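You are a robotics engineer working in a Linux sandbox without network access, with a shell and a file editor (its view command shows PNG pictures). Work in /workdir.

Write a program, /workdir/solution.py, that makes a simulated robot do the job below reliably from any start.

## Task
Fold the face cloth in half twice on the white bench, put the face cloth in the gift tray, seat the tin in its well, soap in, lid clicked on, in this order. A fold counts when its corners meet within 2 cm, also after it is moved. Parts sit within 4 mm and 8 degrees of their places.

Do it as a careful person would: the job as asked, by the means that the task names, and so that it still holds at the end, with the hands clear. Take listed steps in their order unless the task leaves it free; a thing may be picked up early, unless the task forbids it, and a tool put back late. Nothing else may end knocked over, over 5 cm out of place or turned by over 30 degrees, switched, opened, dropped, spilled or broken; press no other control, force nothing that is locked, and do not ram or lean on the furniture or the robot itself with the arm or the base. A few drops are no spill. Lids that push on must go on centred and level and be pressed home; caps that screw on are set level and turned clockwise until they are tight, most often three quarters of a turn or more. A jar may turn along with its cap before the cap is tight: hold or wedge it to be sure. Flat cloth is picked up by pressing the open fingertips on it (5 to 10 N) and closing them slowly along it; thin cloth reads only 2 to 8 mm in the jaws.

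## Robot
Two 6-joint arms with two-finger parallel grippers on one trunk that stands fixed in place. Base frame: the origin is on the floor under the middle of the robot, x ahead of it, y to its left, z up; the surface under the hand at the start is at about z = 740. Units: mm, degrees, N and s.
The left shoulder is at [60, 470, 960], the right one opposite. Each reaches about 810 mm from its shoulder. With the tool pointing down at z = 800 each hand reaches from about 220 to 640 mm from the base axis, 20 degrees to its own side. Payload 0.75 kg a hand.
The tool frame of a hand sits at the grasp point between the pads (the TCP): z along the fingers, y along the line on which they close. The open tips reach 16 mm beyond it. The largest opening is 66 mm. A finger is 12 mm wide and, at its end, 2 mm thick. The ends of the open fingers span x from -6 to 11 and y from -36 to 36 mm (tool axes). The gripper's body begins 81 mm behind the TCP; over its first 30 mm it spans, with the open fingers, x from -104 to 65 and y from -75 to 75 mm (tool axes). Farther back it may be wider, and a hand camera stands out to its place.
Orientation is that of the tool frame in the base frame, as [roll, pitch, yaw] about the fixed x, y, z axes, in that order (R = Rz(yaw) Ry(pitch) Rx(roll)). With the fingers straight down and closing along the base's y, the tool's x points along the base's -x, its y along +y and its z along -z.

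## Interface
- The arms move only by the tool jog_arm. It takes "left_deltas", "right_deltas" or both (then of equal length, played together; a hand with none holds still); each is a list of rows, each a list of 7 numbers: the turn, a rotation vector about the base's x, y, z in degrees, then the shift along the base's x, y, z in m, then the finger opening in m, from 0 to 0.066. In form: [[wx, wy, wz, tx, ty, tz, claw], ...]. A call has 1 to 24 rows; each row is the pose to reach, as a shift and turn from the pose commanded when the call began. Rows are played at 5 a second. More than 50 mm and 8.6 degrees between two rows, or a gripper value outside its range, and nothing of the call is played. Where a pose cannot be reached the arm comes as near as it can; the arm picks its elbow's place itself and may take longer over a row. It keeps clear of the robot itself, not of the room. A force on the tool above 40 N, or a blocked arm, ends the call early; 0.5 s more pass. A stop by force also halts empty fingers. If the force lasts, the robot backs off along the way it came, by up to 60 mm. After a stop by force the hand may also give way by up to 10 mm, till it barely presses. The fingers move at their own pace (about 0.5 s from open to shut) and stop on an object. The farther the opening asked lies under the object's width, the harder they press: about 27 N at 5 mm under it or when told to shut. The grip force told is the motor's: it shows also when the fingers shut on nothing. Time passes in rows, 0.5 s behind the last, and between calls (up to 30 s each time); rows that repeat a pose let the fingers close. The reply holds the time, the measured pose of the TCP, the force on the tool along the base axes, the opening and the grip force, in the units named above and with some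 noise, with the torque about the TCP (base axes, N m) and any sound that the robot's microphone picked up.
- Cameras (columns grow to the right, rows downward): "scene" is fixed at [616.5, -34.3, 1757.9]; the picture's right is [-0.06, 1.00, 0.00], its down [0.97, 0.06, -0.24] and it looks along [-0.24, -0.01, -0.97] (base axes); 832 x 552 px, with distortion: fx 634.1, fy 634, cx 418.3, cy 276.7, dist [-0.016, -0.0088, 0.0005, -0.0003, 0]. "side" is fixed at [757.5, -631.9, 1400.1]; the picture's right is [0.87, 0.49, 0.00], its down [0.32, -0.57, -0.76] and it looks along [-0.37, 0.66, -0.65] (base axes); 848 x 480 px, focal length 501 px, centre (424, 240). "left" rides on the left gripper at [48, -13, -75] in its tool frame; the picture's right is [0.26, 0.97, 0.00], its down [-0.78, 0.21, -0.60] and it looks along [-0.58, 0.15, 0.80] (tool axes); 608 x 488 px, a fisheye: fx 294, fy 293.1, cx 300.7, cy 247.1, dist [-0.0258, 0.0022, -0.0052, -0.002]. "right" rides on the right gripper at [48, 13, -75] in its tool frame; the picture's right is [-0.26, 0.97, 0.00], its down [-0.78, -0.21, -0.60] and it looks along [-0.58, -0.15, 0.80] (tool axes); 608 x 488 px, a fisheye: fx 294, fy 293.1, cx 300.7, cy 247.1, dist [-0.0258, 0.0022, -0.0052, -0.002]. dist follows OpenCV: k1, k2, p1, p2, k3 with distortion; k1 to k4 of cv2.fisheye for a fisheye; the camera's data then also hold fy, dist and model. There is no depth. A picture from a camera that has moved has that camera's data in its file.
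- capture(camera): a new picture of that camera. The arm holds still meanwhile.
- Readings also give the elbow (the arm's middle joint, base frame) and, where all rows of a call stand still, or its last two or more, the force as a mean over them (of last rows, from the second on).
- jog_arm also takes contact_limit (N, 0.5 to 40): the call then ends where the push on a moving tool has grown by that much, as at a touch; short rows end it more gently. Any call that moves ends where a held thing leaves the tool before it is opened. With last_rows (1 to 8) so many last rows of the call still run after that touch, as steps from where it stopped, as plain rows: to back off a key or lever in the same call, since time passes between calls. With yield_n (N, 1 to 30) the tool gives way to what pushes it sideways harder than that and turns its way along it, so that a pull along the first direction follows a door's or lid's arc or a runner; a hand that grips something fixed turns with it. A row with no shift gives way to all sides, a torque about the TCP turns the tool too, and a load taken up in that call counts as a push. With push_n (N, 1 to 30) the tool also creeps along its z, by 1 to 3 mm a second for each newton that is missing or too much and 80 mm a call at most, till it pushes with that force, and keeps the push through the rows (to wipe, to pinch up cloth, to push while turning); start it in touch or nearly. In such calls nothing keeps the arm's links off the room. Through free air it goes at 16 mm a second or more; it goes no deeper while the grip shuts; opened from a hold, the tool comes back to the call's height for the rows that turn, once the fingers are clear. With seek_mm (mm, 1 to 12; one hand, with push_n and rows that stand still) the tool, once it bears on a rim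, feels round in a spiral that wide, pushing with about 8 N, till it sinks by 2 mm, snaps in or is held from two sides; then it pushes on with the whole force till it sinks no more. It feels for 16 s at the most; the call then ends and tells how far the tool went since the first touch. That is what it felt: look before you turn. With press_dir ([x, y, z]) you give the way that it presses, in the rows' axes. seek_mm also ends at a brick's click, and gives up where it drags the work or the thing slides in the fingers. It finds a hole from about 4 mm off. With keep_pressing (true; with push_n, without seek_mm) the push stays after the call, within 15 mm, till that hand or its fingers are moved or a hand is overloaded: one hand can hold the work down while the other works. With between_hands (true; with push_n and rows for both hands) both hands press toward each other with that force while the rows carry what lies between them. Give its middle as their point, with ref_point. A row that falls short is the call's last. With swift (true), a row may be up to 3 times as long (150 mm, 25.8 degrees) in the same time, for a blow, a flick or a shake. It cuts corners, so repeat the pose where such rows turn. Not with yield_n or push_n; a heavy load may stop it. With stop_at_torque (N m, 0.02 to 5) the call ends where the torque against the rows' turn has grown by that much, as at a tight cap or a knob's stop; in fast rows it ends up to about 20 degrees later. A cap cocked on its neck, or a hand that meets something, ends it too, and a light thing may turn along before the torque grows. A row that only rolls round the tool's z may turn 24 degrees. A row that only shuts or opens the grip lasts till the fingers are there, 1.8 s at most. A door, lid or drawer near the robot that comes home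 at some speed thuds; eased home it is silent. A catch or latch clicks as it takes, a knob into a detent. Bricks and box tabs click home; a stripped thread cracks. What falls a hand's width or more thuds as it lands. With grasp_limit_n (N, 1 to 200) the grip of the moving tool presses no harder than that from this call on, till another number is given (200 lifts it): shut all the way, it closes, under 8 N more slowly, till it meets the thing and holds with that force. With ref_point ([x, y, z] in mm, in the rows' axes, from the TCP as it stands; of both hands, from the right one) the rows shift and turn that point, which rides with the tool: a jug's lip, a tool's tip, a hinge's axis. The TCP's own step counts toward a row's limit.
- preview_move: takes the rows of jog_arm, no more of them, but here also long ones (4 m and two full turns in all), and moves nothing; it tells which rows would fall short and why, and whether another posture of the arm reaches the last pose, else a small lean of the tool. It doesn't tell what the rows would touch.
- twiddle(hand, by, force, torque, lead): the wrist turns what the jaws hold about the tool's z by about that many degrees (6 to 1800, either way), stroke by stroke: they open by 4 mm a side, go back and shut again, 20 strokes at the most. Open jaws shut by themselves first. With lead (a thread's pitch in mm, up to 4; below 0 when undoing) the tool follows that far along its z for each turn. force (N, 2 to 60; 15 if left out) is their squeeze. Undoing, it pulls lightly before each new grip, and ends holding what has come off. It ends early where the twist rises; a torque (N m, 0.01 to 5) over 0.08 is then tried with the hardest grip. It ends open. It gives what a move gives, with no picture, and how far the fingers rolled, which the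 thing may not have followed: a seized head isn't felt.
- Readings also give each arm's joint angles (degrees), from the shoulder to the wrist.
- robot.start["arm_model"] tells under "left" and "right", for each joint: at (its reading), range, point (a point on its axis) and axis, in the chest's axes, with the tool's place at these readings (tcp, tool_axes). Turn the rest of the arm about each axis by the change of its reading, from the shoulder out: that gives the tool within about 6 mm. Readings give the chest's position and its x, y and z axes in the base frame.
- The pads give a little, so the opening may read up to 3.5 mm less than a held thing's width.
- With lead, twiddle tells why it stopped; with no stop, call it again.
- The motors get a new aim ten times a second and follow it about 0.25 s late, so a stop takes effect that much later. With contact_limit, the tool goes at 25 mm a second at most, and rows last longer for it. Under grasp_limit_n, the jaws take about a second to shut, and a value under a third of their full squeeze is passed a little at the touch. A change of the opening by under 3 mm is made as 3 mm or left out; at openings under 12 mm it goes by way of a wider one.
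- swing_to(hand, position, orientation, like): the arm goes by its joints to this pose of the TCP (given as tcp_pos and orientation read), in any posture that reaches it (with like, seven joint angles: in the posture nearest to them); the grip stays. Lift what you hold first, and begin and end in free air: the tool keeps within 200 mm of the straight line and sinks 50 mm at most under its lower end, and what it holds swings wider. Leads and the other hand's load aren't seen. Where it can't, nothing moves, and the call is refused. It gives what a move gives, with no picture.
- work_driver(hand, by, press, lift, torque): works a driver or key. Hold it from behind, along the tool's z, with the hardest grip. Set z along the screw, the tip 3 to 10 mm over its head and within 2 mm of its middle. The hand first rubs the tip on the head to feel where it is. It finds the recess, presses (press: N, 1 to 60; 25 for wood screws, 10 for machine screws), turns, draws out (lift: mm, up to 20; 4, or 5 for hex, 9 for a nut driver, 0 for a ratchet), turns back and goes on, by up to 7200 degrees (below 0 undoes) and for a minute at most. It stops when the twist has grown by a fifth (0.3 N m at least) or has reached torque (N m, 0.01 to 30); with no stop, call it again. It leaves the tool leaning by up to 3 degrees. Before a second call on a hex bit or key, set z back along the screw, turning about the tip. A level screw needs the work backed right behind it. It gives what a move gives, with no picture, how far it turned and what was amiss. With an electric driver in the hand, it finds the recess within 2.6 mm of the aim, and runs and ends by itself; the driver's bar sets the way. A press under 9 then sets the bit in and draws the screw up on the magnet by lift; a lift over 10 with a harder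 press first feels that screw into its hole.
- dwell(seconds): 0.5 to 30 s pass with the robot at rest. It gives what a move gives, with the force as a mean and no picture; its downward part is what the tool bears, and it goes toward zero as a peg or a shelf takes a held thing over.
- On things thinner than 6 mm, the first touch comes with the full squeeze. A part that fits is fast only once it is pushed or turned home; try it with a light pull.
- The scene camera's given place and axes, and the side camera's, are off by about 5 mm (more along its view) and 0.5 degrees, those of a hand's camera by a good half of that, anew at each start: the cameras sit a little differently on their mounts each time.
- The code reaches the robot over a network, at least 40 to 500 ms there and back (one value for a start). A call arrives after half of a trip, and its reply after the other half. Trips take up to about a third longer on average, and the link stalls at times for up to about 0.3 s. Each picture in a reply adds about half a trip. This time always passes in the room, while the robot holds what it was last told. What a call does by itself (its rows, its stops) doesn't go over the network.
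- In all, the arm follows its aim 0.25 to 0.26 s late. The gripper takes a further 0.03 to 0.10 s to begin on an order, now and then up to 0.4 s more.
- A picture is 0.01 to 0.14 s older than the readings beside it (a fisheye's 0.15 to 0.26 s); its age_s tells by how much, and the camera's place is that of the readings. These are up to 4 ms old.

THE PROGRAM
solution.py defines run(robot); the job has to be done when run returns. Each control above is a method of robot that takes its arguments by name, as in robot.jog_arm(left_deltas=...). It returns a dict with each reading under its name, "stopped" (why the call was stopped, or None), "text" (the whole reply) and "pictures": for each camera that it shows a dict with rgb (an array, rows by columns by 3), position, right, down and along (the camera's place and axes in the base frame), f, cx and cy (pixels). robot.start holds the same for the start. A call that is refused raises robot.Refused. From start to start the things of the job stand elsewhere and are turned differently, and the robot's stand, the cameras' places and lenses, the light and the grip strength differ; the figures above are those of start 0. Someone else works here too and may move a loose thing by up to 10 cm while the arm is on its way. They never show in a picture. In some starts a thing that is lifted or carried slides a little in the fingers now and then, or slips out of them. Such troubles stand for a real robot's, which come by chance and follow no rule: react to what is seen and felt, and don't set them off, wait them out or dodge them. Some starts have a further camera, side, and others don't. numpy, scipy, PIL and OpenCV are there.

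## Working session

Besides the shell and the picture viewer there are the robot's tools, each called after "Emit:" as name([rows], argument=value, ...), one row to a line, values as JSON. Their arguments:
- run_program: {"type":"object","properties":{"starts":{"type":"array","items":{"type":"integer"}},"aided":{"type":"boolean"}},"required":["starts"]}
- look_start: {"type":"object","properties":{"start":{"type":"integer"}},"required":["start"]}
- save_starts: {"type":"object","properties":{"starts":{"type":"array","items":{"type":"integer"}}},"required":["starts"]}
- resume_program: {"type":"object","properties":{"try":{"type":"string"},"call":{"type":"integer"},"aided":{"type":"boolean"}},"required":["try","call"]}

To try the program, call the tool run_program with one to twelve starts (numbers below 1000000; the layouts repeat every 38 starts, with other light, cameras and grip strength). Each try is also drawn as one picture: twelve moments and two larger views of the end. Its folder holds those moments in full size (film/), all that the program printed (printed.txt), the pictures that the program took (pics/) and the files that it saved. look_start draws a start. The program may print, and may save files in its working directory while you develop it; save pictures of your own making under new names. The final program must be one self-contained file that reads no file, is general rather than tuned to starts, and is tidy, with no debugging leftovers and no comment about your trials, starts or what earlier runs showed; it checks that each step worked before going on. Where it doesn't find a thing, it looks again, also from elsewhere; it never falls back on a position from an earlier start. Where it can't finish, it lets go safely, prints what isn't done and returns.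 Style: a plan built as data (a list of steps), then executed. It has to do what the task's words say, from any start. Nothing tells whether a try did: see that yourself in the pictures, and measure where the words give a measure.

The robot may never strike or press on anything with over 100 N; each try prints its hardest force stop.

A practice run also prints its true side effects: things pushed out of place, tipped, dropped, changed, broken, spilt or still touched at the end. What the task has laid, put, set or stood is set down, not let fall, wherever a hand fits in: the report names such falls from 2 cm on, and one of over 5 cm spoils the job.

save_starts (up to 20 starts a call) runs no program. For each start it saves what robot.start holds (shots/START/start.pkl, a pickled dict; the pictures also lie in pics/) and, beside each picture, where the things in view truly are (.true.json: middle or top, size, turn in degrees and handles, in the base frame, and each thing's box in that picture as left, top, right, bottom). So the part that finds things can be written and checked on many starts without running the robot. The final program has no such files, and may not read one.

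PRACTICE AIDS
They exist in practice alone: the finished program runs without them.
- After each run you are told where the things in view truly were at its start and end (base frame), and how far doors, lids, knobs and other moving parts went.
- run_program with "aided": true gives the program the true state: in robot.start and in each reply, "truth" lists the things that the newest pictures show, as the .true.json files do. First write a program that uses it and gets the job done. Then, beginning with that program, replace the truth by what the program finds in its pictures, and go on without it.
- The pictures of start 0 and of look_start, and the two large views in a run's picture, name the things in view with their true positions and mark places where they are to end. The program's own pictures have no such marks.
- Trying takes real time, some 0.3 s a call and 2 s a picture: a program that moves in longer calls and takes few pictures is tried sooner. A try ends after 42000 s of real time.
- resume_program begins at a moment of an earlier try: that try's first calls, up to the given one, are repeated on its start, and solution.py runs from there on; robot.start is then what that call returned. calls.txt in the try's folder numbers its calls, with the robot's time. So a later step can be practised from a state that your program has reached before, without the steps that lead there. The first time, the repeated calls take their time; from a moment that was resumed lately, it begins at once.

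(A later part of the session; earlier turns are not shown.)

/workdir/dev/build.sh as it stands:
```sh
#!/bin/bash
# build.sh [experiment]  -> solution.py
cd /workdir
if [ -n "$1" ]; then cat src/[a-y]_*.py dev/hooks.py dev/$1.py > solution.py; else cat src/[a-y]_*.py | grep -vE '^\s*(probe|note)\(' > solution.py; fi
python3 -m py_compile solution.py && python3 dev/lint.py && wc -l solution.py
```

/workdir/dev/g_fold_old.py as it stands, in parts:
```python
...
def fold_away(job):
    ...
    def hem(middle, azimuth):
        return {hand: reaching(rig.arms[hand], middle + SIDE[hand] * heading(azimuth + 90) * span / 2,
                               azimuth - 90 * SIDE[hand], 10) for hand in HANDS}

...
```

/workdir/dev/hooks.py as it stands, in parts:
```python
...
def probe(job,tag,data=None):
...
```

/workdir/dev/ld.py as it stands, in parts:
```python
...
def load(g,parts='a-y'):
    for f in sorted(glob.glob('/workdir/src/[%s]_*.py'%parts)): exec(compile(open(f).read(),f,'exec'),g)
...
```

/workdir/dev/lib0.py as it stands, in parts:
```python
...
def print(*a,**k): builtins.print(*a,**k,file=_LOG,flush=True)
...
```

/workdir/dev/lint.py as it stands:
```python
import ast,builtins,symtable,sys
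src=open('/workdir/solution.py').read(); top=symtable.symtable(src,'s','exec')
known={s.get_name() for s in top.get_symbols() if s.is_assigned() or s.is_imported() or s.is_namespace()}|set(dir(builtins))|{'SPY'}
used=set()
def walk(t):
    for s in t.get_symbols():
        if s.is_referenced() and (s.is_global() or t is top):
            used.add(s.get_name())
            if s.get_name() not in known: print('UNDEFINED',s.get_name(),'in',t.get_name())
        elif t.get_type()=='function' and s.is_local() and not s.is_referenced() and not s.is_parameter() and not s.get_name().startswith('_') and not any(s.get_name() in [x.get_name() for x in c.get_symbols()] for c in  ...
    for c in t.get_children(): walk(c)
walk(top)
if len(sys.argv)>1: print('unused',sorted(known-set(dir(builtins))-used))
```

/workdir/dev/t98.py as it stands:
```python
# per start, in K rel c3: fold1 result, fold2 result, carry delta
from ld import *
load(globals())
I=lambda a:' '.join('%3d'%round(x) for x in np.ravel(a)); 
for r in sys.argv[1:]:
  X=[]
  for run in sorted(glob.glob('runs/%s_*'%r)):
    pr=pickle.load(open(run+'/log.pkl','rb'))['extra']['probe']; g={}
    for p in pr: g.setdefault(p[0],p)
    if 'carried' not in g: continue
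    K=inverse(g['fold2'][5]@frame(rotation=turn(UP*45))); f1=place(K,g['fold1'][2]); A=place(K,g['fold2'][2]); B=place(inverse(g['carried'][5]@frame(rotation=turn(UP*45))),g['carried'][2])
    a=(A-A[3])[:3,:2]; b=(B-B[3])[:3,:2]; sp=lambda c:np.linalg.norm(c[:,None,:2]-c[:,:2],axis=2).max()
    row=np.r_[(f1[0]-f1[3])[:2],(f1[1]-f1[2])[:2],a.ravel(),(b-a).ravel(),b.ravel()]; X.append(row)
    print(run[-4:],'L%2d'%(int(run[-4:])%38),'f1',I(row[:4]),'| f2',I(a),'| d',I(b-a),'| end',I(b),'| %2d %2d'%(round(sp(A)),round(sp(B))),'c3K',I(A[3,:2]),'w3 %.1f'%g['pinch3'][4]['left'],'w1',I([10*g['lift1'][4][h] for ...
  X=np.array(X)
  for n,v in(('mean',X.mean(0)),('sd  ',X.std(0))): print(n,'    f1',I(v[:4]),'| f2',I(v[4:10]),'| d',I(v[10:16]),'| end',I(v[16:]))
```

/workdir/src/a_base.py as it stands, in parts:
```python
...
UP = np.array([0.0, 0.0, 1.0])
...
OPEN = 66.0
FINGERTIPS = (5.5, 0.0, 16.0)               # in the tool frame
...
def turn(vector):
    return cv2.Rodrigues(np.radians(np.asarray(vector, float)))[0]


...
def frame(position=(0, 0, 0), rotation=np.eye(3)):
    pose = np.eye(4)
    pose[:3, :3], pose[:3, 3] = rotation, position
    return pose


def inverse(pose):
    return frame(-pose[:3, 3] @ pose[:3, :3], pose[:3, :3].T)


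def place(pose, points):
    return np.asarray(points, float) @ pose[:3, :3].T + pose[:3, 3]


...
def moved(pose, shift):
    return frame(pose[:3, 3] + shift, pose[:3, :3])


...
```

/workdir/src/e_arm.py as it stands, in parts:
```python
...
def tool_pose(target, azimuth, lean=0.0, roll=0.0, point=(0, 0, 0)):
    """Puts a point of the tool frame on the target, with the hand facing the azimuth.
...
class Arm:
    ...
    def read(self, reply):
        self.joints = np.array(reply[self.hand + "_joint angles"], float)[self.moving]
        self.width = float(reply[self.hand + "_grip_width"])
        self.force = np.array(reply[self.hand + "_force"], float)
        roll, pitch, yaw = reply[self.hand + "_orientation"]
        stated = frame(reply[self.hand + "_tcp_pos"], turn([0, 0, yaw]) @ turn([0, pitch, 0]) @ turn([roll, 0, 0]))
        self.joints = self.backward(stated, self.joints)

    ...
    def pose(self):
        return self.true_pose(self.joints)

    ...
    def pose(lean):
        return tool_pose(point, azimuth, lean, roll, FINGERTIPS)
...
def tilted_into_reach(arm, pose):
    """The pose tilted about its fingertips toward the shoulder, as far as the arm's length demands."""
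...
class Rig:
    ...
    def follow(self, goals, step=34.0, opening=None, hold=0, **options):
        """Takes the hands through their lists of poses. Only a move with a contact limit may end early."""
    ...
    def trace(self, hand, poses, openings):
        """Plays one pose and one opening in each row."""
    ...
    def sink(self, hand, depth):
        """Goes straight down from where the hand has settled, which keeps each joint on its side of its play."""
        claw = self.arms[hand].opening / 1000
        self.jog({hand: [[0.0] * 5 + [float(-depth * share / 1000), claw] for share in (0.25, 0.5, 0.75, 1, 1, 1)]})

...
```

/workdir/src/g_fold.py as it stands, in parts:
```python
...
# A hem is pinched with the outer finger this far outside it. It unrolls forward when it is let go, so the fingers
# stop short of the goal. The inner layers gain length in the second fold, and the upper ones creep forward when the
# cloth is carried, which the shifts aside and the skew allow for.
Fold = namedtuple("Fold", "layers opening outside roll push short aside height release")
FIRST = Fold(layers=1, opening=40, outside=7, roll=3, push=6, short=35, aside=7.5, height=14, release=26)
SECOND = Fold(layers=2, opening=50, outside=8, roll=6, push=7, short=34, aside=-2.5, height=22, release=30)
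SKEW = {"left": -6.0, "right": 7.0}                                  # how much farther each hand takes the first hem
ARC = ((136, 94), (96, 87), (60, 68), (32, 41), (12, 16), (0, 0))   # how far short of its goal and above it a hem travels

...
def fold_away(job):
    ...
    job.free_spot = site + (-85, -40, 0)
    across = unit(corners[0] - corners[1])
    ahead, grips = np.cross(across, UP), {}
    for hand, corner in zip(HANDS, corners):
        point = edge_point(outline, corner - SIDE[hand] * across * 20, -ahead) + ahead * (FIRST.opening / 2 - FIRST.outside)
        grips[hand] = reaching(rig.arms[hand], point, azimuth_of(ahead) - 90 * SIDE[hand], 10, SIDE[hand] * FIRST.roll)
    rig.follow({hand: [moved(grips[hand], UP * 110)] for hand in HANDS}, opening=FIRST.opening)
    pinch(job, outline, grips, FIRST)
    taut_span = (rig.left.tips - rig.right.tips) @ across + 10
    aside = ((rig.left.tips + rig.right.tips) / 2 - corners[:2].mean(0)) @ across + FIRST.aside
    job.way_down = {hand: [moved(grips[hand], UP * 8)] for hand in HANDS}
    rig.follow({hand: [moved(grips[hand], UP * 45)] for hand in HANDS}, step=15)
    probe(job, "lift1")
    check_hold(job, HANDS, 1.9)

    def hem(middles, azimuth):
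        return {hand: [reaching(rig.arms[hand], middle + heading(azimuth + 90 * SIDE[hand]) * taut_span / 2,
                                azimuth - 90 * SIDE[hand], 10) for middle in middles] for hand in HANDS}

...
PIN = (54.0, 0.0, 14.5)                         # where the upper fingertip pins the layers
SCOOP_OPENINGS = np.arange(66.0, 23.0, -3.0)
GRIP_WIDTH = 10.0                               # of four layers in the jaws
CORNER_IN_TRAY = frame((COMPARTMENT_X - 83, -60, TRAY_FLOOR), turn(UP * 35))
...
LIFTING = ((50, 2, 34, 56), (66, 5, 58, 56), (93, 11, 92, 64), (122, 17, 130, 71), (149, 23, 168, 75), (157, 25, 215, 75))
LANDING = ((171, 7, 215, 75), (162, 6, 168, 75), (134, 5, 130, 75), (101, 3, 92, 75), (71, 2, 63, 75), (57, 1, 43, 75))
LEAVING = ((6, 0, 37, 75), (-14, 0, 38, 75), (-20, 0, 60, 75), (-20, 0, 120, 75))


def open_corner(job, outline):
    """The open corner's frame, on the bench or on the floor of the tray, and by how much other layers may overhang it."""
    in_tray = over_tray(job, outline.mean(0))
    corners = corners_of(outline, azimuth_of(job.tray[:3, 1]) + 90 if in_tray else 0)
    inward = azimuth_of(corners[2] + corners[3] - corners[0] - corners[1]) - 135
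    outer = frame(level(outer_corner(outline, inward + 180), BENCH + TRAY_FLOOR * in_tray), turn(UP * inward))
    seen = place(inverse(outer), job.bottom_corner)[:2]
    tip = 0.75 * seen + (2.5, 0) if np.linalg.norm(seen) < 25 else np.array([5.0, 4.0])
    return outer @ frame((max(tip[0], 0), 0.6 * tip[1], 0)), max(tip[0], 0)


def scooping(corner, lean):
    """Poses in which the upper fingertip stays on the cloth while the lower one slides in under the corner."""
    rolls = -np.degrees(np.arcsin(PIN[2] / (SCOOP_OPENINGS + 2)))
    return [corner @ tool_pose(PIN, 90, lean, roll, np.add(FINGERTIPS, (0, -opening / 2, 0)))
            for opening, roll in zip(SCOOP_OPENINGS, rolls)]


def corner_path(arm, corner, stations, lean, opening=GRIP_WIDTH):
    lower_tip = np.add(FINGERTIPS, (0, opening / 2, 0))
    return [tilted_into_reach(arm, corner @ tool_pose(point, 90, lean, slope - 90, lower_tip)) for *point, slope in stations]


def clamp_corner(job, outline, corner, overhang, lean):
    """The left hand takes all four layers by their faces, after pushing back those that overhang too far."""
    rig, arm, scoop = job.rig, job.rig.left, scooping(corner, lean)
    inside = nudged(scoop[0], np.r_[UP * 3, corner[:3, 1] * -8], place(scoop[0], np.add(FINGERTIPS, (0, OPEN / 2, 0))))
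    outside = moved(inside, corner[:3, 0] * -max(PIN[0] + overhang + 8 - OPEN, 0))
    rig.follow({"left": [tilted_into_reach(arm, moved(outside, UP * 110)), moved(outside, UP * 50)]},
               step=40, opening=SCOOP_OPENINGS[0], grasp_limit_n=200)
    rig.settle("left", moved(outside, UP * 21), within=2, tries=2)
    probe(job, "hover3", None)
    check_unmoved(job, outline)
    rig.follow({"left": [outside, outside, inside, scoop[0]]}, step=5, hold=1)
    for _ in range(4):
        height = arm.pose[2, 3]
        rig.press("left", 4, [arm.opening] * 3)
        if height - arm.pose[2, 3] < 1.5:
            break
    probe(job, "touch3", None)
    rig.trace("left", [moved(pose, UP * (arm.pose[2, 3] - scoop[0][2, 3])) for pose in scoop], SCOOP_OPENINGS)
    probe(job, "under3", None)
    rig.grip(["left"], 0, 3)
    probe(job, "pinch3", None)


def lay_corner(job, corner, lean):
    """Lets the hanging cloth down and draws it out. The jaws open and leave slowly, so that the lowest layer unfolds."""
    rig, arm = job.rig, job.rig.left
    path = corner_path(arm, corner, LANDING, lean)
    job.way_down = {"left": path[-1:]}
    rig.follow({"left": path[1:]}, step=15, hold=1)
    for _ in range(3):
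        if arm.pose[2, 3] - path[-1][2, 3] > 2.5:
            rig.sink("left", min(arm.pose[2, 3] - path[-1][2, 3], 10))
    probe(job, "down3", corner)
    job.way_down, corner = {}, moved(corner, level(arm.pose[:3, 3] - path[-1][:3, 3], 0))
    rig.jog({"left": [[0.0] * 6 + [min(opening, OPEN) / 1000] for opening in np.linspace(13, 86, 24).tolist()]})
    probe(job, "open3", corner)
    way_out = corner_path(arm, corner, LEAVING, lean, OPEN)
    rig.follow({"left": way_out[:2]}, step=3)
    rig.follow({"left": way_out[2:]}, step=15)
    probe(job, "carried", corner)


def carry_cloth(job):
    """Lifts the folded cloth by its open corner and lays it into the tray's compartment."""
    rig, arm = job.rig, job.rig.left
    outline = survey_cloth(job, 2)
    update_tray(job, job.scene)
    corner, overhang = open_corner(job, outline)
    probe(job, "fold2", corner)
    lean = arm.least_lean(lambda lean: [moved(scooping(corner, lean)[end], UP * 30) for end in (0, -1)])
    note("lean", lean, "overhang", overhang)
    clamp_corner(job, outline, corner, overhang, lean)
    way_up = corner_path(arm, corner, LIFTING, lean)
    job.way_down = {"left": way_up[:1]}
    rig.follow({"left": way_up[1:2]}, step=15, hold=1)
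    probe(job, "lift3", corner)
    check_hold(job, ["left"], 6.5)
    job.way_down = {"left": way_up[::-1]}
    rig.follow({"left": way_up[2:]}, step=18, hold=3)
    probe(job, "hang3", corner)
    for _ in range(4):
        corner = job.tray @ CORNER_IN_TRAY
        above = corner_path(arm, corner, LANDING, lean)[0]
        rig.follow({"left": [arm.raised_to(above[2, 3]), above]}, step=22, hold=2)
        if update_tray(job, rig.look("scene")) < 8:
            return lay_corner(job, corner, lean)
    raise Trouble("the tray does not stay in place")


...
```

```bash
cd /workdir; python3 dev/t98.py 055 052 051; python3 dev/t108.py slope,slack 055
```

```text
2356 L 0 f1  -4   1  -6   4 | f2  -5   1  -3  -4  10  -6 | d  -4   8  -5  13  -5  17 | end  -9   9  -9   9   5  12 | 16 14 c3K  -1   0 w3 9.4 w1  40  40
2357 L 1 f1  -8  -1  -8   7 | f2  -7   0  -4 -10   8 -11 | d  -3  14  -1   7  -2  14 | end -10  13  -5  -3   7   3 | 18 19 c3K   1   6 w3 10.6 w1  41  41
2358 L 2 f1   3  -8  -8   3 | f2   4  -7   5  -3  15  -2 | d  -4   8  -3  -1  -2   2 | end   0   1   2  -5  13  -1 | 15 13 c3K  -3   3 w3 9.8 w1  43  42
2359 L 3 f1   8   1   0   1 | f2   6   3   6   7  22   8 | d  -2   2  -2   4  -3   4 | end   5   4   5  11  19  12 | 23 22 c3K  -2  -2 w3 9.6 w1  39  54
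2363 L 7 f1  -6   5  -7   7 | f2  -5   5  -5  -2   7  -3 | d  -9  -3 -11   2  -9   9 | end -14   3 -16   1  -2   6 | 14 16 c3K   3  -2 w3 9.9 w1  42  42
2364 L 8 f1  -8 -11 -11   4 | f2  -7 -10  -3  -1   5  -2 | d  -1   0  -4   3  -5   8 | end  -8 -11  -7   2   1   6 | 15 19 c3K   3   4 w3 9.2 w1  24  48
2366 L10 f1   3  -9 -10   1 | f2   3  -8   4   0  13   3 | d  -4   7  -7   9  -6  16 | end  -1  -1  -3   9   7  19 | 15 21 c3K  -5   1 w3 9.8 w1  62  56
2373 L17 f1   5  -1  -3   3 | f2   4   0   2  -7  15  -7 | d  -3   0  -4   0  -4   3 | end   1   0  -2  -7  11  -4 | 17 13 c3K  -1   4 w3 9.7 w1  39  53
2374 L18 f1  -4  -1  -4   4 | f2  -4   0  -3  -6  11  -4 | d   0   3  -2   7  -1   9 | end  -4   4  -5   2  10   5 | 15 15 c3K   2   4 w3 10.5 w1  43  43
2376 L20 f1 -13  -3 -15  10 | f2 -11  -4  -2   4   0  -1 | d   0   9  -5   6  -5  11 | end -12   4  -7  10  -5  10 | 13 12 c3K   2   2 w3 9.1 w1  38  42
2377 L21 f1   1  -9 -10   6 | f2   1  -6   3  -5  14  -6 | d  -3   7  -5   6  -3   9 | end  -2   1  -2   1  11   3 | 15 13 c3K  -3   4 w3 9.5 w1  56  41
2393 L37 f1   8   0  -4  -6 | f2   8   1   1 -10  17  -2 | d   3   8   1   2   0   8 | end  11   9   1  -8  17   6 | 18 21 c3K  -4   3 w3 9.4 w1  56  36
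mean     f1  -1  -3  -7   4 | f2  -1  -2   0  -3  11  -3 | d  -2   5  -4   5  -4   9 | end  -4   3  -4   2   8   6
sd       f1   7   5   4   4 | f2   6   5   4   5   6   5 | d   3   5   3   4   2   5 | end   7   6   5   6   7   6
2280 L 0 f1  -4   1  -7   6 | f2  -4   2  -2   3  11   0 | d  -2   2   0  -1  -1  -1 | end  -5   5  -1   2  10   0 | 15 17 c3K  -1   0 w3 10.5 w1  43  43
2281 L 1 f1  -7  -5 -10   9 | f2  -7  -5  -9  -5   0  -9 | d  -3   3   4 -11   3  -5 | end -10  -2  -5 -15   3 -14 | 10 17 c3K   2   7 w3 10.6 w1  42  42
2282 L 2 f1  -7  -4  -9   5 | f2  -7  -4  -5   0   6  -2 | d   2   7   3   0   4   2 | end  -5   3  -2   0  10   0 | 13 16 c3K   3   5 w3 10.3 w1  62  58
2283 L 3 f1  -4   3  -7   5 | f2  -3   3  -3   3  10   4 | d  -4   4   1  -1  -1   3 | end  -7   7  -2   2   9   6 | 13 16 c3K   2   0 w3 9.6 w1  50  40
2287 L 7 f1 -14  -6 -15   6 | f2 -12  -5  -6  -2  -1  -5 | d  -5  -3  -1  -6   1  -2 | end -17  -8  -7  -8  -1  -7 | 13 19 c3K  12   4 w3 9.3 w1  40  40
2288 L 8 f1  -8  -5 -13   5 | f2  -7  -3  -5  -5   6  -4 | d  -3  -5  -2 -12  -2  -5 | end -11  -9  -7 -16   4 -10 | 13 18 c3K   3   3 w3 9.3 w1  39  39
2290 L10 f1 -11  -7 -12   4 | f2  -7  -6  -5   0   8  -1 | d   4   9   2  -6   1  -5 | end  -4   2  -3  -6   9  -5 | 17 15 c3K   1   2 w3 9.4 w1  53  39
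2297 L17 f1  -2   3  -5   6 | f2  -3   4 -13   0   0  -8 | d  -6   2  -4  -8  -1  -6 | end  -8   7 -17  -8  -1 -14 | 15 21 c3K   6   2 w3 9.8 w1  38  51
2298 L18 f1  -6   2  -6   7 | f2  -5   2 -16   1  -5   1 | d  -9   1  -3 -11  -1  -9 | end -14   3 -19 -11  -6  -9 | 16 22 c3K  10   3 w3 9.0 w1  38  38
2300 L20 f1 -11   1  -9   8 | f2  -9   1 -12   4  -1  -1 | d  -1   0  -1 -15  -1 -10 | end -10   1 -13 -12  -2 -11 | 13 18 c3K   1   0 w3 9.1 w1  52  39
2301 L21 f1  -7  -5 -10  12 | f2  -7  -4  -7  -2   2 -10 | d  -3   6   5   2   9   8 | end -10   2  -2   0  11  -2 | 12 21 c3K   1   3 w3 9.2 w1  55  41
2317 L37 f1  -4   3  -4   3 | f2  -4   3  -9  -1   6   1 | d  -2   5   3   0   1   3 | end  -5   8  -6  -2   7   3 | 15 14 c3K   3   1 w3 9.4 w1  40  40
mean     f1  -7  -2  -9   6 | f2  -6  -1  -8   0   3  -3 | d  -2   3   1  -6   1  -2 | end  -9   1  -7  -6   4  -5
sd       f1   3   4   3   2 | f2   3   4   4   3   5   4 | d   3   4   3   6   3   5 | end   4   5   6   6   6   6
2242 L 0 f1  -5  -3  -8   4 | f2  -5  -3  -3   0   9  -2 | d  -5   8   1   4   0   9 | end -10   6  -2   5   9   7 | 14 18 c3K   1   2 w3 10.0 w1  43  42
2243 L 1 f1  -9   1  -9   7 | f2  -8   1  -8  -1   3  -4 | d  -7   4  -6   9  -5  17 | end -15   5 -14   9  -2  13 | 12 16 c3K   2   4 w3 10.2 w1  41  44
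2244 L 2 f1  -7  -3 -10   7 | f2  -6  -3  -2   0   9  -4 | d  -3  11  -1  10  -1  12 | end  -9   8  -3  10   8   8 | 15 18 c3K   2   5 w3 9.5 w1  39  39
2245 L 3 f1  -3   4 -10   6 | f2  -3   5   0   7   8   3 | d  -4   2   0   0   2   4 | end  -7   7   0   7  10   7 | 11 17 c3K   0  -3 w3 10.4 w1  44  40
2249 L 7 f1  -9  -7  -9   8 | f2  -8  -5  -9  -4   1  -9 | d  -4   9   1  11  -2  15 | end -12   3  -9   6  -1   6 | 12 12 c3K   6   6 w3 10.5 w1  61  41
2250 L 8 f1  -9  -4 -13   8 | f2  -9  -3  -3  11   1   9 | d  -4   3   1   9  -4  14 | end -13   0  -2  20  -2  23 | 16 25 c3K   1   0 w3 9.1 w1  42  38
2252 L10 f1  -4  -5  -7   4 | f2  -4  -4   0   5  13   5 | d  -1   7  -1   6  -2   9 | end  -5   3  -1  11  11  14 | 20 20 c3K  -1   2 w3 9.5 w1  51  40
2259 L17 f1  -2  -2  -4   3 | f2  -2  -1  -1  -4  13  -3 | d  -3  13   4  11   1  16 | end  -5  12   3   7  14  13 | 15 19 c3K   1   6 w3 10.5 w1  42  41
2260 L18 f1  -8   0 -10   4 | f2  -6   0  -2  -3   8  -2 | d  -3   8  -4   3  -1   6 | end  -9   8  -6   0   7   5 | 14 16 c3K   2   3 w3 9.2 w1  41  58
2262 L20 f1 -15  -5 -14  11 | f2 -10  -5  -7  -4   3 -12 | d  -6   3  -1   3   3   6 | end -16  -1  -8  -1   5  -7 | 15 22 c3K   2   5 w3 9.5 w1  51  41
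2263 L21 f1  -9  -2 -13   9 | f2  -9   0  -4   4   0  -1 | d  -7  -2  -6  -3  -6   3 | end -16  -2 -10   1  -6   2 |  9 16 c3K   3   1 w3 9.7 w1  42  41
2279 L37 f1  -7   0 -11   5 | f2  -8   1  -3   2   6   2 | d  -2   8   2   9   2   9 | end -10   9  -1  11   8  11 | 14 18 c3K   3   1 w3 10.1 w1  39  57
mean     f1  -7  -2 -10   7 | f2  -6  -1  -4   1   6  -2 | d  -4   6  -1   6  -1  10 | end -11   5  -4   7   5   8
sd       f1   3   3   3   2 | f2   2   3   3   5   4   6 | d   2   4   3   4   3   5 | end   4   4   5   6   6   7
(68, 0)
  0 2356 d  -4   8  -5  13  -5  17 | before  -5   1  -3  -4  10  -6 | down c3  45  -4  13 open  27 -16   3 end  16 -20 c2  11  -8 w 9.0
  0 2363 d  -9  -3 -11   2  -9   9 | before  -5   5  -5  -2   7  -3 | down c3  45  -4  10 open  21  -6   3 end  12 -10 c2   6  -8 w 9.5
  0 2374 d   0   3  -2   7  -1   9 | before  -4   0  -3  -6  11  -4 | down c3  41  -2  12 open   9  -5   3 end   1 -10 c2   5   1 w 9.9
  median  -4   3  -5   7  -5   9  mad-sd   5   6   5   7   5   1
(80, 0)
  0 2357 d  -3  14  -1   7  -2  14 | before  -7   0  -4 -10   8 -11 | down c3  47   5  15 open  31  -3  13 end   3 -10 c2   5  -3 w 10.1
  0 2364 d  -1   0  -4   3  -5   8 | before  -7 -10  -3  -1   5  -2 | down c3  47   2  12 open  14  -2   3 end   2  -4 c2  -1   1 w 8.8
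  0 2376 d   0   9  -5   6  -5  11 | before -11  -4  -2   4   0  -1 | down c3  48   7  14 open  17   4   3 end  10   2 c2   0   5 w 8.7
  median  -1   9  -4   6  -5  11  mad-sd   1   8   2   2   1   4
(68, 12)
  0 2358 d  -4   8  -3  -1  -2   2 | before   4  -7   5  -3  15  -2 | down c3  44  -9  15 open  11 -12   7 end   5 -17 c2  15  -8 w 9.7
  0 2366 d  -4   7  -7   9  -6  16 | before   3  -8   4   0  13   3 | down c3  44  -8  12 open  16 -13   5 end   9 -17 c2   1   1 w 9.5
  0 2377 d  -3   7  -5   6  -3   9 | before   1  -6   3  -5  14  -6 | down c3  45  -8  14 open  16 -12   3 end   6 -19 c2  12  -9 w 9.4
  median  -4   7  -5   6  -3   9  mad-sd   0   1   3   3   1  10
(80, 12)
  0 2359 d  -2   2  -2   4  -3   4 | before   6   3   6   7  22   8 | down c3  46 -10  15 open  16  -8   3 end   5 -16 c2  10   6 w 9.3
  0 2373 d  -3   0  -4   0  -4   3 | before   4   0   2  -7  15  -7 | down c3  44   2  12 open  15   0  10 end  -3  -3 c2   7   2 w 9.5
  0 2393 d   3   8   1   2   0   8 | before   8   1   1 -10  17  -2 | down c3  46  -6  13 open   8  -7  11 end  -1 -12 c2   7   5 w 9.0
  median  -2   2  -2   2  -3   4  mad-sd   2   2   3   4   2   2
```

```bash
cd /workdir; cat > dev/t109.py <<'EOF'
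# Monte Carlo with slack: pooled fold scatter, pinned carry deltas
from ld import *
load(globals())
from scipy.optimize import minimize
I=lambda a:' '.join('%5.1f'%x for x in np.ravel(a))
def get(r):
    A=[];B=[];S=[]
    for run in sorted(glob.glob('runs/%s_*'%r)):
        try: pr=pickle.load(open(run+'/log.pkl','rb'))['extra']['probe']
        except Exception: continue
        g={}
        for p in pr: g.setdefault(p[0],p)
        if 'carried' not in g: continue
        for L,t in((A,'fold2'),(B,'carried')):
            c=place(inverse(g[t][5]@frame(rotation=turn(UP*45))),g[t][2]); L.append((c-c[3])[:3,:2].ravel())
        S.append(g['carried'][7].get('slack',0))
    return np.array(A),np.array(B),np.array(S)
A5,B5,S5=get('055'); F=[get(r)[0] for r in ('049','050','051','052')]+[A5[S5==0],A5[S5==12]]
for f in F: print('folds',I(f.mean(0)),'sd',I(f.std(0)))
C=np.cov(np.vstack([f-f.mean(0) for f in F]).T); Dl=B5-A5; print('sd',I(np.sqrt(np.diag(C))),'delta',I(Dl.mean(0)),I(Dl.std(0)))
rs=np.random.RandomState(0); Dn=rs.multivariate_normal(Dl.mean(0),np.cov(Dl.T),20000); A=rs.multivariate_normal(F[-1].mean(0),C,20000)
def sp(X,p,s):
    X=np.c_[X,np.zeros((len(X),2))].reshape(-1,4,2).copy(); X[:,0]+=[p[0]+s/2,p[1]]; X[:,1]+=[-p[0]+p[3]+s/2,p[2]+p[4]]; X[:,2]+=p[3:5]; return np.linalg.norm(X[:,:,None]-X[:,None],axis=3).max((1,2))
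sg=lambda s:1/(1+np.exp(-(s-20)))
for s in(-12,-6,0,4,8):
    p=minimize(lambda p:np.mean(sg(np.maximum(sp(A+Dn,p,s),sp(A,p,s)))),np.zeros(5),method='Powell').x
    print('extra slack',s,'hem x, c0 y, c1 y, top x, top y',I(p),'after %.1f%% before %.1f%% either %.1f%%'%(100*np.mean(sp(A+Dn,p,s)>20),100*np.mean(sp(A,p,s)>20),100*np.mean(np.maximum(sp(A+Dn,p,s),sp(A,p,s))>20)))
EOF
python3 dev/t109.py; cat dev/m11.py; grep -n "way_down" src/*.py; sed -n '/def let_go_safely/,/^$/p' src/f_cal.py src/h_pack.py src/e_arm.py
```

```text
folds  -4.9   0.2  -2.8  -5.9   9.3  -4.7 sd   1.6   3.0   2.8   2.9   2.5   2.8
folds  -5.7  -3.3  -8.3 -11.6   2.7 -11.8 sd   3.7   2.9   4.3   3.7   4.8   3.1
folds  -6.5  -1.3  -3.5   1.2   6.1  -1.5 sd   2.5   2.9   3.0   4.6   4.4   5.6
folds  -6.3  -1.0  -7.7  -0.3   3.4  -2.9 sd   2.7   3.7   4.1   2.6   4.9   4.2
folds  -6.6  -1.4  -3.4  -3.0   6.8  -4.3 sd   2.4   4.9   1.0   4.3   3.6   3.2
folds   4.3  -3.0   3.5  -3.1  15.9  -1.2 sd   2.3   4.2   1.9   5.3   2.8   5.1
sd   2.7   3.5   3.3   3.9   4.1   4.1 delta  -2.4   5.2  -3.9   4.8  -3.7   9.1   2.7   4.5   3.0   3.8   2.3   4.6
extra slack -12 hem x, c0 y, c1 y, top x, top y  -6.6  -0.9   5.7 -11.9  -5.9 after 12.2% before 2.6% either 13.0%
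extra slack -6 hem x, c0 y, c1 y, top x, top y  -6.5  -0.7   5.9 -11.4  -5.9 after 3.9% before 0.5% either 4.1%
extra slack 0 hem x, c0 y, c1 y, top x, top y  -7.0  -0.7   5.7 -12.1  -5.8 after 1.9% before 0.3% either 2.0%
extra slack 4 hem x, c0 y, c1 y, top x, top y  -7.3  -0.8   5.6 -12.6  -5.8 after 1.5% before 0.2% either 1.6%
extra slack 8 hem x, c0 y, c1 y, top x, top y  -7.5  -1.0   5.4 -12.9  -5.8 after 1.3% before 0.2% either 1.4%
import sys,json,traceback; sys.path.insert(0,'/workdir/dev'); from mock import *
import os; os.chdir('/tmp')
G={}; exec(open('/workdir/solution.py').read(),G); globals().update({k:v for k,v in G.items() if k[0]!='_'})
G['probe']=G['note']=lambda *a,**k:None; G['check_hold']=G['check_unmoved']=lambda *a:None
def rect(c,w,h,az=0):
    P=[c+heading(az)*a*w/2+heading(az+90)*b*h/2 for a,b in((-1,1),(-1,-1),(1,-1),(1,1),(-1,1))]
    return np.vstack([np.linspace(p,q,int(np.linalg.norm(q-p)),endpoint=False) for p,q in zip(P,P[1:])])
for n in map(int,sys.argv[1:]) if sys.argv[1:] else range(38):
    m=Mock(G,n); job=Job(m)
    try:
        job.park(); job.scene=job.rig.look('scene'); job.tray=find_tray(job.scene,[15,15,8,.5,.5,5]).pose; job.tray=frame(level(job.tray[:3,3],740),turn(UP*azimuth_of(job.tray[:3,0])))
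        T=json.load(open('/workdir/shots/%d/pics/000_scene.true.json'%n))['things']
        pts=np.vstack([np.array(t['centre'])-[0,28,0] for t in T if 'centre' in t and t['name'] in('soap tin','soap tin lid','round soap')]+[np.array(t['centre'])-[0,135,0] for t in T if 'centre' in t and t['name']=='tin board']+[place(job.tray,(151,-111,0))])
        G['clutter']=lambda v:np.repeat(pts,5,0)
        C=np.array([t for t in T if t['name']=='face cloth'][0]['own_corners'],float); o0=rect(C.mean(0),303,303,(azimuth_of(C[1]-C[0])+45)%90-45)
        s=frame(folding_site(job.scene,o0)); far,ll=s[:2,3]
        o1=rect(place(s,(-76,-151,3)),152,302); o2=rect(place(s,(-66,-88,3)),152,152); o3=rect(place(job.tray,(COMPARTMENT_X,0,10)),152,152,azimuth_of(job.tray[:3,0])+90)
        G['cloth_end']=lambda *a:0
        for f,o,o_ in((fold_away,o0,o1),(fold_across,o1,o1),(carry_cloth,o2,o2),(carry_cloth,o3,o3)):
            G['cloth_outline']=lambda v,h=3:o_; G['survey_cloth']=lambda job,n,o=o:(job.park(),o)[1]; f(job); assert not job.way_down
        for v in job.overviews(): pass
        print('%d:%d,%d'%(n,far,ll),m.worst[:1] or '',end=' ')
    except Exception: print('\n',n,[l.strip()[17:60] for l in traceback.format_exc().split("\n") if "line" in l][1:4],traceback.format_exc().split('\n')[-2])
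src/f_cal.py:13:        self.way_down = {}          # for each hand that holds something: poses that lead to a place for putting it down
src/f_cal.py:18:        rig, way_down, self.way_down = self.rig, self.way_down, {}
src/f_cal.py:20:            for hand in way_down:
src/f_cal.py:22:            if any(rig.arms[hand].width > 2 for hand in way_down):
src/f_cal.py:23:                rig.follow({hand: [rig.arms[hand].raised_to(poses[0][2, 3])] + poses for hand, poses in way_down.items()}, step=16, hold=2)
src/g_fold.py:98:    job.way_down = {hand: [moved(grips[hand], UP * 8)] for hand in HANDS}
src/g_fold.py:107:    job.way_down = hem([site + (-back - FIRST.short, -CLOTH / 2, height + FIRST.height) for back, height in ARC], 0)
src/g_fold.py:128:    job.way_down = stations(-1)
src/g_fold.py:138:    job.way_down = {}
src/g_fold.py:159:    job.way_down = {"right": [moved(grip, UP * 12)]}
src/g_fold.py:169:    job.way_down = hem(rest)
src/g_fold.py:182:    job.way_down, job.bottom_corner = {}, corner
src/g_fold.py:261:    job.way_down = {"left": path[-1:]}
src/g_fold.py:267:    job.way_down, corner = {}, moved(corner, level(arm.pose[:3, 3] - path[-1][:3, 3], 0))
src/g_fold.py:287:    job.way_down = {"left": way_up[:1]}
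src/g_fold.py:291:    job.way_down = {"left": way_up[::-1]}
src/h_pack.py:135:    job.way_down = {"left": [moved(grasp, UP * CARRY_HEIGHT), grasp]}
src/h_pack.py:150:    job.way_down, job.let_go_at[part.name] = {}, spot
src/h_pack.py:260:    job.way_down = {}
    def let_go_safely(self):
        """Sets down what the hands hold, opens them and takes them away."""
        rig, way_down, self.way_down = self.rig, self.way_down, {}
        with suppress(Trouble):
            for hand in way_down:
                rig.grip([hand], 0)
            if any(rig.arms[hand].width > 2 for hand in way_down):
                rig.follow({hand: [rig.arms[hand].raised_to(poses[0][2, 3])] + poses for hand, poses in way_down.items()}, step=16, hold=2)
        for hand, arm in rig.arms.items():
            with suppress(Trouble):
                rig.grip([hand], min(arm.width + 24, OPEN), 3)
                self.park([hand])
```

```bash
cd /workdir; cat src/f_cal.py
```

```text
# ---------------------------------------------------------------- getting ready

class Job:
    """The robot and what is known about the work so far."""

    def __init__(self, robot):
        self.rig = Rig(robot)
        self.tray = self.scene = self.near_edge = None
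        self.free_spot = None       # a place on the bench that is clear once the cloth has gone
        self.bottom_corner = None   # where the lowest of the folded cloth's four corners lies
        self.way_down = {}          # for each hand that holds something: poses that lead to a place for putting it down
        self.let_go_at = {}         # for each part that was taken to the well: where its top was left

    def let_go_safely(self):
        """Sets down what the hands hold, opens them and takes them away."""
        rig, way_down, self.way_down = self.rig, self.way_down, {}
        with suppress(Trouble):
            for hand in way_down:
                rig.grip([hand], 0)
            if any(rig.arms[hand].width > 2 for hand in way_down):
                rig.follow({hand: [rig.arms[hand].raised_to(poses[0][2, 3])] + poses for hand, poses in way_down.items()}, step=16, hold=2)
        for hand, arm in rig.arms.items():
            with suppress(Trouble):
                rig.grip([hand], min(arm.width + 24, OPEN), 3)
                self.park([hand])

    def park(self, hands=HANDS):
        """Lifts the hands and takes them out to their own sides, clear of the work and of the cameras' view."""
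        goals = {}
        for hand in hands:
            arm = self.rig.arms[hand]
            rest = tool_pose(level(arm.shoulder + [280, SIDE[hand] * 10, 0], BENCH + 230), 0)
            if self.rig.distance(hand, rest) > 25:
                goals[hand] = [arm.raised_to(BENCH + 130), rest]
        if goals:
            self.rig.follow(goals, step=44, hold=1)

    def aim(self, hand, target, distance, swing=0.0, lean=10):
        """A pose within reach whose camera has the target in the free part of its picture."""
        arm = self.rig.arms[hand]
        for extra in range(0, 300, 20):
            for angle in range(lean, 51, 2):
                pose = tool_pose(target, arm.toward(target) + swing, angle,
                                 point=(30 - 0.22 * (distance + extra + 75), 0, distance + extra))
                if arm.reaches(pose, 8):
                    return pose
        raise Trouble("no view within reach")

    def overviews(self):
        """Views of the bench with the hands out of the way: from the scene camera, then from each hand."""
        self.park()
        self.scene = self.rig.look("scene")
        yield self.scene
        for hand in HANDS:
            self.rig.follow({hand: [self.aim(hand, np.array([520, SIDE[hand] * 170, BENCH]), 330)]}, step=44, hold=2)
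            view = self.rig.look(hand)
            self.park([hand])
            yield view

    def search(self, name, locate):
        for view in self.overviews():
            found = locate(view)
            if found is not None:
                return found
        raise Trouble("the %s was not found" % name)


def update_tray(job, scene):
    """Finds the tray anew where arm and cloth leave it in sight, and returns by how much it has moved."""
    covered = (scene.teal > 0.1) | ((scene.light < 0.4) & (scene.warm < 0.1))
    covered = cv2.dilate(cv2.morphologyEx(covered.astype(np.uint8), cv2.MORPH_OPEN, np.ones((4, 4))), np.ones((5, 5)))
    view, before = scene.posed(scene.pose), job.tray
    view.clear = scene.clear * (1 - covered)
    fit = find_tray(view, [15, 15, 0.5, 0.1, 0.1, 5], azimuth_of(job.tray[:3, 0]))
    if fit:
        job.tray = upright(fit.pose)
    return np.linalg.norm(step_between(before, job.tray))


def over_tray(job, point, margin=0.0):
    return np.all(np.abs(place(inverse(job.tray), point)[:2]) < np.add(TRAY_HALF, margin))


def sight(job, hand, target, locate):
    """Views a landmark from three sides. Returns the joints and its pose in the camera's frame for each.

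    The fingers in these pictures show how the camera sits on the hand.
    """
    rig, arm = job.rig, job.rig.arms[hand]
    views = []
    for swing, lean, distance in ((0, 20, 200), (25, 30, 230), (-25, 14, 220)):
        rig.follow({hand: [job.aim(hand, target, distance, swing, lean)]}, step=44, opening=OPEN, hold=2)
        views.append((rig.look(hand, mask=False), arm.joints))
    job.park([hand])
    fingers = fit_shape([view.posed(arm.stated_mount) for view, _ in views], finger_edges, np.eye(4),
                        [2.5] * 3 + [0.2] * 3, (28, 20, 12, 8, 5, 3, 2), arm.stated_mount[:3, 3])
    if fingers.support < 0.6:
        raise Trouble("the %s fingers were not recognised" % hand)
    arm.mount = inverse(fingers.pose) @ arm.stated_mount
    sightings = []
    for view, joints in views:
        view.pose = arm.true_pose(joints) @ arm.mount
        for body in finger_bodies(OPEN):
            view.hide(place(arm.true_pose(joints), body))
        fit = locate(view)
        if fit and fit.support > 0.55 and fit.seen > 0.4:
            sightings.append((joints, inverse(view.pose) @ fit.pose))
    if len(sightings) < 2:
        raise Trouble("the %s hand did not see its landmark" % hand)
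    return sightings


def adjust(arm, sightings, landmark, freedom):
    """Learns the arm's errors from sightings of a landmark on the bench, and returns where that truly lies."""
    mount = arm.mount

    def located(x):
        return nudged(landmark, np.array([x[0], x[1], 0, 0, 0, x[2]]))

    def misfit(x):
        arm.offsets, arm.shift, arm.mount = x[3:9], x[9:12], nudged(mount, x[12:])
        gaps = [step_between(arm.true_pose(joints) @ arm.mount @ seen, located(x)) for joints, seen in sightings]
        return (np.array(gaps) / [0.7, 0.7, 0.7, 0.2, 0.2, 0.2]).ravel()

    spread = freedom + [0.5, 0.4, 0.4, 2, 2, 2] + [3] * 3 + [0.4] * 3 + [0.2] * 3
    x = np.zeros(len(spread))
    for scale in (100, 10, 2):
        x = solve(misfit, x, spread, scale, rounds=3)
    if np.abs(misfit(x)).max() > 8:
        arm.offsets, arm.shift = np.zeros(6), np.zeros(3)
        raise Trouble("the %s hand's views do not agree" % arm.hand)
    return located(x)


def calibrate_left(job):
    """Learns how the left arm and the scene camera are off, with the tray as their common landmark."""
    rig = job.rig
    rough = job.search("tray", lambda view: find_tray(view, [15, 15, 8, 0.5, 0.5, 5]))
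    yaw = azimuth_of(rough.pose[:3, 0])
    guess = upright(rough.pose)
    sightings = sight(job, "left", guess[:3, 3], lambda view: find_tray(view, [20, 20, 15, 3, 3, 5], yaw))
    job.tray = adjust(rig.left, sightings, guess, [8, 8, 1])
    scene = rig.look("scene")
    fit = fit_tray([scene], job.tray, [5, 5, 8, 0.5, 0.5, 0.5], scene.pose[:3, 3])
    if fit.support < 0.55:
        raise Trouble("the tray has moved")
    rig.fixed["scene"] = job.tray @ inverse(fit.pose) @ scene.pose


def calibrate_right(job):
    """Learns how the right arm is off, with the cloth as the landmark."""
    outline = job.search("cloth", cloth_outline)
    job.near_edge = bench_edges(job.scene, outline)[0]
    landmark = frame(outline.mean(0))
    edges = [outline_edge(outline - outline.mean(0))]
    sightings = sight(job, "right", landmark[:3, 3], lambda view: fit_shape(
        [view], lambda _eye: edges, landmark, [20, 20, 15, 3, 3, 5], (45, 30, 15, 8, 4, 3, 2)))
    adjust(job.rig.right, sightings, landmark, [1, 1, 0.2])
```

```bash
cd /workdir; cp src/g_fold.py dev/g_fold_053.py; python3 - <<'EOF'
p='src/g_fold.py'; s=open(p).read()
def rep(a,b):
    global s
    assert s.count(a)==1,a
    s=s.replace(a,b)
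rep('''# stop short of the goal. The inner layers gain length in the second fold, and the upper ones creep forward when the
# cloth is carried, which the shifts aside and the skew allow for.''',
'''# stop short of the goal. The inner layers gain length in the second fold, and the upper ones creep forward when the
# cloth is carried, which the shifts aside, the skew and the slack allow for.''')
rep("push=6, short=35, aside=7.5,","push=6, short=35, aside=8,")
rep("push=7, short=34, aside=-2.5,","push=7, short=33, aside=-5,")
rep('''SKEW = {"left": -6.0, "right": 7.0}                                  # how much farther each hand takes the first hem
''','''SKEW = {"left": -6.0, "right": 11.0}                                 # how much farther each hand takes the first hem
SLACK = 2.0                                                          # how much nearer together they hold it than they found it
''')
rep("taut_span = (rig.left.tips - rig.right.tips) @ across + 10","span = (rig.left.tips - rig.right.tips) @ across - SLACK")
rep("* taut_span / 2","* span / 2")
rep('''GRIP_WIDTH = 10.0 ''','''RELEASE_OPENINGS = (0, 13, 13, 16, 16, 19, 22, 25, 28, 31, 34, 37, 42, 48, 54, 60, 66, 66, 66)
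GRIP_WIDTH = 10.0 ''')
rep('''LANDING = ((171, 7, 215, 75), (162, 6, 168, 75), (134, 5, 130, 75), (101, 3, 92, 75), (71, 2, 63, 75), (57, 1, 43, 75))
LEAVING = ((6, 0, 37, 75), (-14, 0, 38, 75), (-20, 0, 60, 75), (-20, 0, 120, 75))
''','''LANDING = ((171, 7, 215, 80), (163, 6, 168, 80), (134, 5, 130, 80), (101, 3, 92, 80), (72, 2, 58, 80), (53, 1, 34, 80),
           (44.5, 0, 12.3, 80))
''')
rep('''    return [corner @ tool_pose(PIN, 90, lean, roll, np.add(FINGERTIPS, (0, -opening / 2, 0)))
            for opening, roll in zip(SCOOP_OPENINGS, rolls)]


def corner_path(arm, corner, stations, lean, opening=GRIP_WIDTH):
    lower_tip = np.add(FINGERTIPS, (0, opening / 2, 0))
    return [tilted_into_reach(arm, corner @ tool_pose(point, 90, lean, slope - 90, lower_tip)) for *point, slope in stations]
''','''    return [corner @ tool_pose(PIN, 90, lean, roll, upper_tip(opening)) for opening, roll in zip(SCOOP_OPENINGS, rolls)]


def releasing(arm, corner):
    """Poses in which the upper fingertip stays on the cloth while the lower one swings out from under the corner."""
    pin, poses = place(arm.pose, upper_tip(arm.width)), []
    for row, opening in enumerate(RELEASE_OPENINGS[1:], 1):
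        rotation = turn(corner[:3, 1] * min(3.2 * row, 21)) @ arm.pose[:3, :3]
        poses.append(tilted_into_reach(arm, frame(pin - rotation @ upper_tip(opening), rotation)))
    return poses


def corner_path(arm, corner, stations, lean):
    return [tilted_into_reach(arm, corner @ tool_pose(point, 90, lean, slope - 90, lower_tip(GRIP_WIDTH)))
            for *point, slope in stations]
''')
rep('''def open_corner(job, outline):''','''def upper_tip(opening):
    return np.add(FINGERTIPS, (0, -opening / 2, 0))


def lower_tip(opening):
    return np.add(FINGERTIPS, (0, opening / 2, 0))


def open_corner(job, outline):''')
rep("place(scoop[0], np.add(FINGERTIPS, (0, OPEN / 2, 0))))","place(scoop[0], lower_tip(OPEN)))")
i=s.index('def lay_corner'); j=s.index('def carry_cloth')
s=s[:i]+'''def lay_corner(job, corner, lean):
    """Lets the hanging cloth down and draws it out. The jaws open slowly, so that the lowest layer unfolds."""
    rig, arm = job.rig, job.rig.left
    path = corner_path(arm, corner, LANDING, lean)
    job.way_down = {"left": path[-2:-1]}
    rig.follow({"left": path[1:]}, step=15, hold=1)
    for _ in range(4):
        if arm.pose[2, 3] - path[-1][2, 3] > 1.5:
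            rig.sink("left", min(arm.pose[2, 3] - path[-1][2, 3], 10))
    probe(job, "down3", corner)
    job.way_down = {}
    rig.trace("left", releasing(arm, corner), RELEASE_OPENINGS)
    probe(job, "open3", corner)
    rig.follow({"left": [tilted_into_reach(arm, moved(arm.pose, UP * height - corner[:3, 0] * 5)) for height in (25, 100)]}, step=12)
    probe(job, "carried", corner)


'''+s[j:]
open(p,'w').write(s)
EOF
dev/build.sh && python3 dev/m11.py 2>&1 | tail -5; dev/build.sh x23; python3 -c "print([2394+l for l in (0,1,2,3,7,8,10,17,18,20,21,37)], 2394%38)"
```

```text
1710 solution.py
0:425,22  1:425,-42 [(61, 'left', 0, 1, -38, 13, [491.0, 254.0, 769.0])] 2:425,50  3:425,22  4:426,50  5:474,50  6:430,6  7:436,-18  8:436,14 [(61, 'left', 0, 1, -37, 12, [529.0, 270.0, 780.0])] 9:425,50  10:432,6  11:426,10  12:425,50  13:425,50  14:474,86  15:425,50 [(61, 'left', 0, 1, -38, 13, [523.0, 291.0, 776.0])] 16:426,22  17:425,-38 [(61, 'left', 0, 1, -38, 13, [494.0, 254.0, 770.0])] 18:488,50  19:426,-2  20:425,34 [(61, 'left', 0, 1, -39, 13, [514.0, 273.0, 780.0])] 21:425,50  22:434,50  23:430,14  24:428,30  25:425,6  26:425,50  27:425,10  28:436,50  29:428,-6  30:425,50  31:425,50  32:436,50  33:425,50  34:425,10  35:478,34  36:434,14  37:440,-58  1820 solution.py
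[2394, 2395, 2396, 2397, 2401, 2402, 2404, 2411, 2412, 2414, 2415, 2431] 0
```

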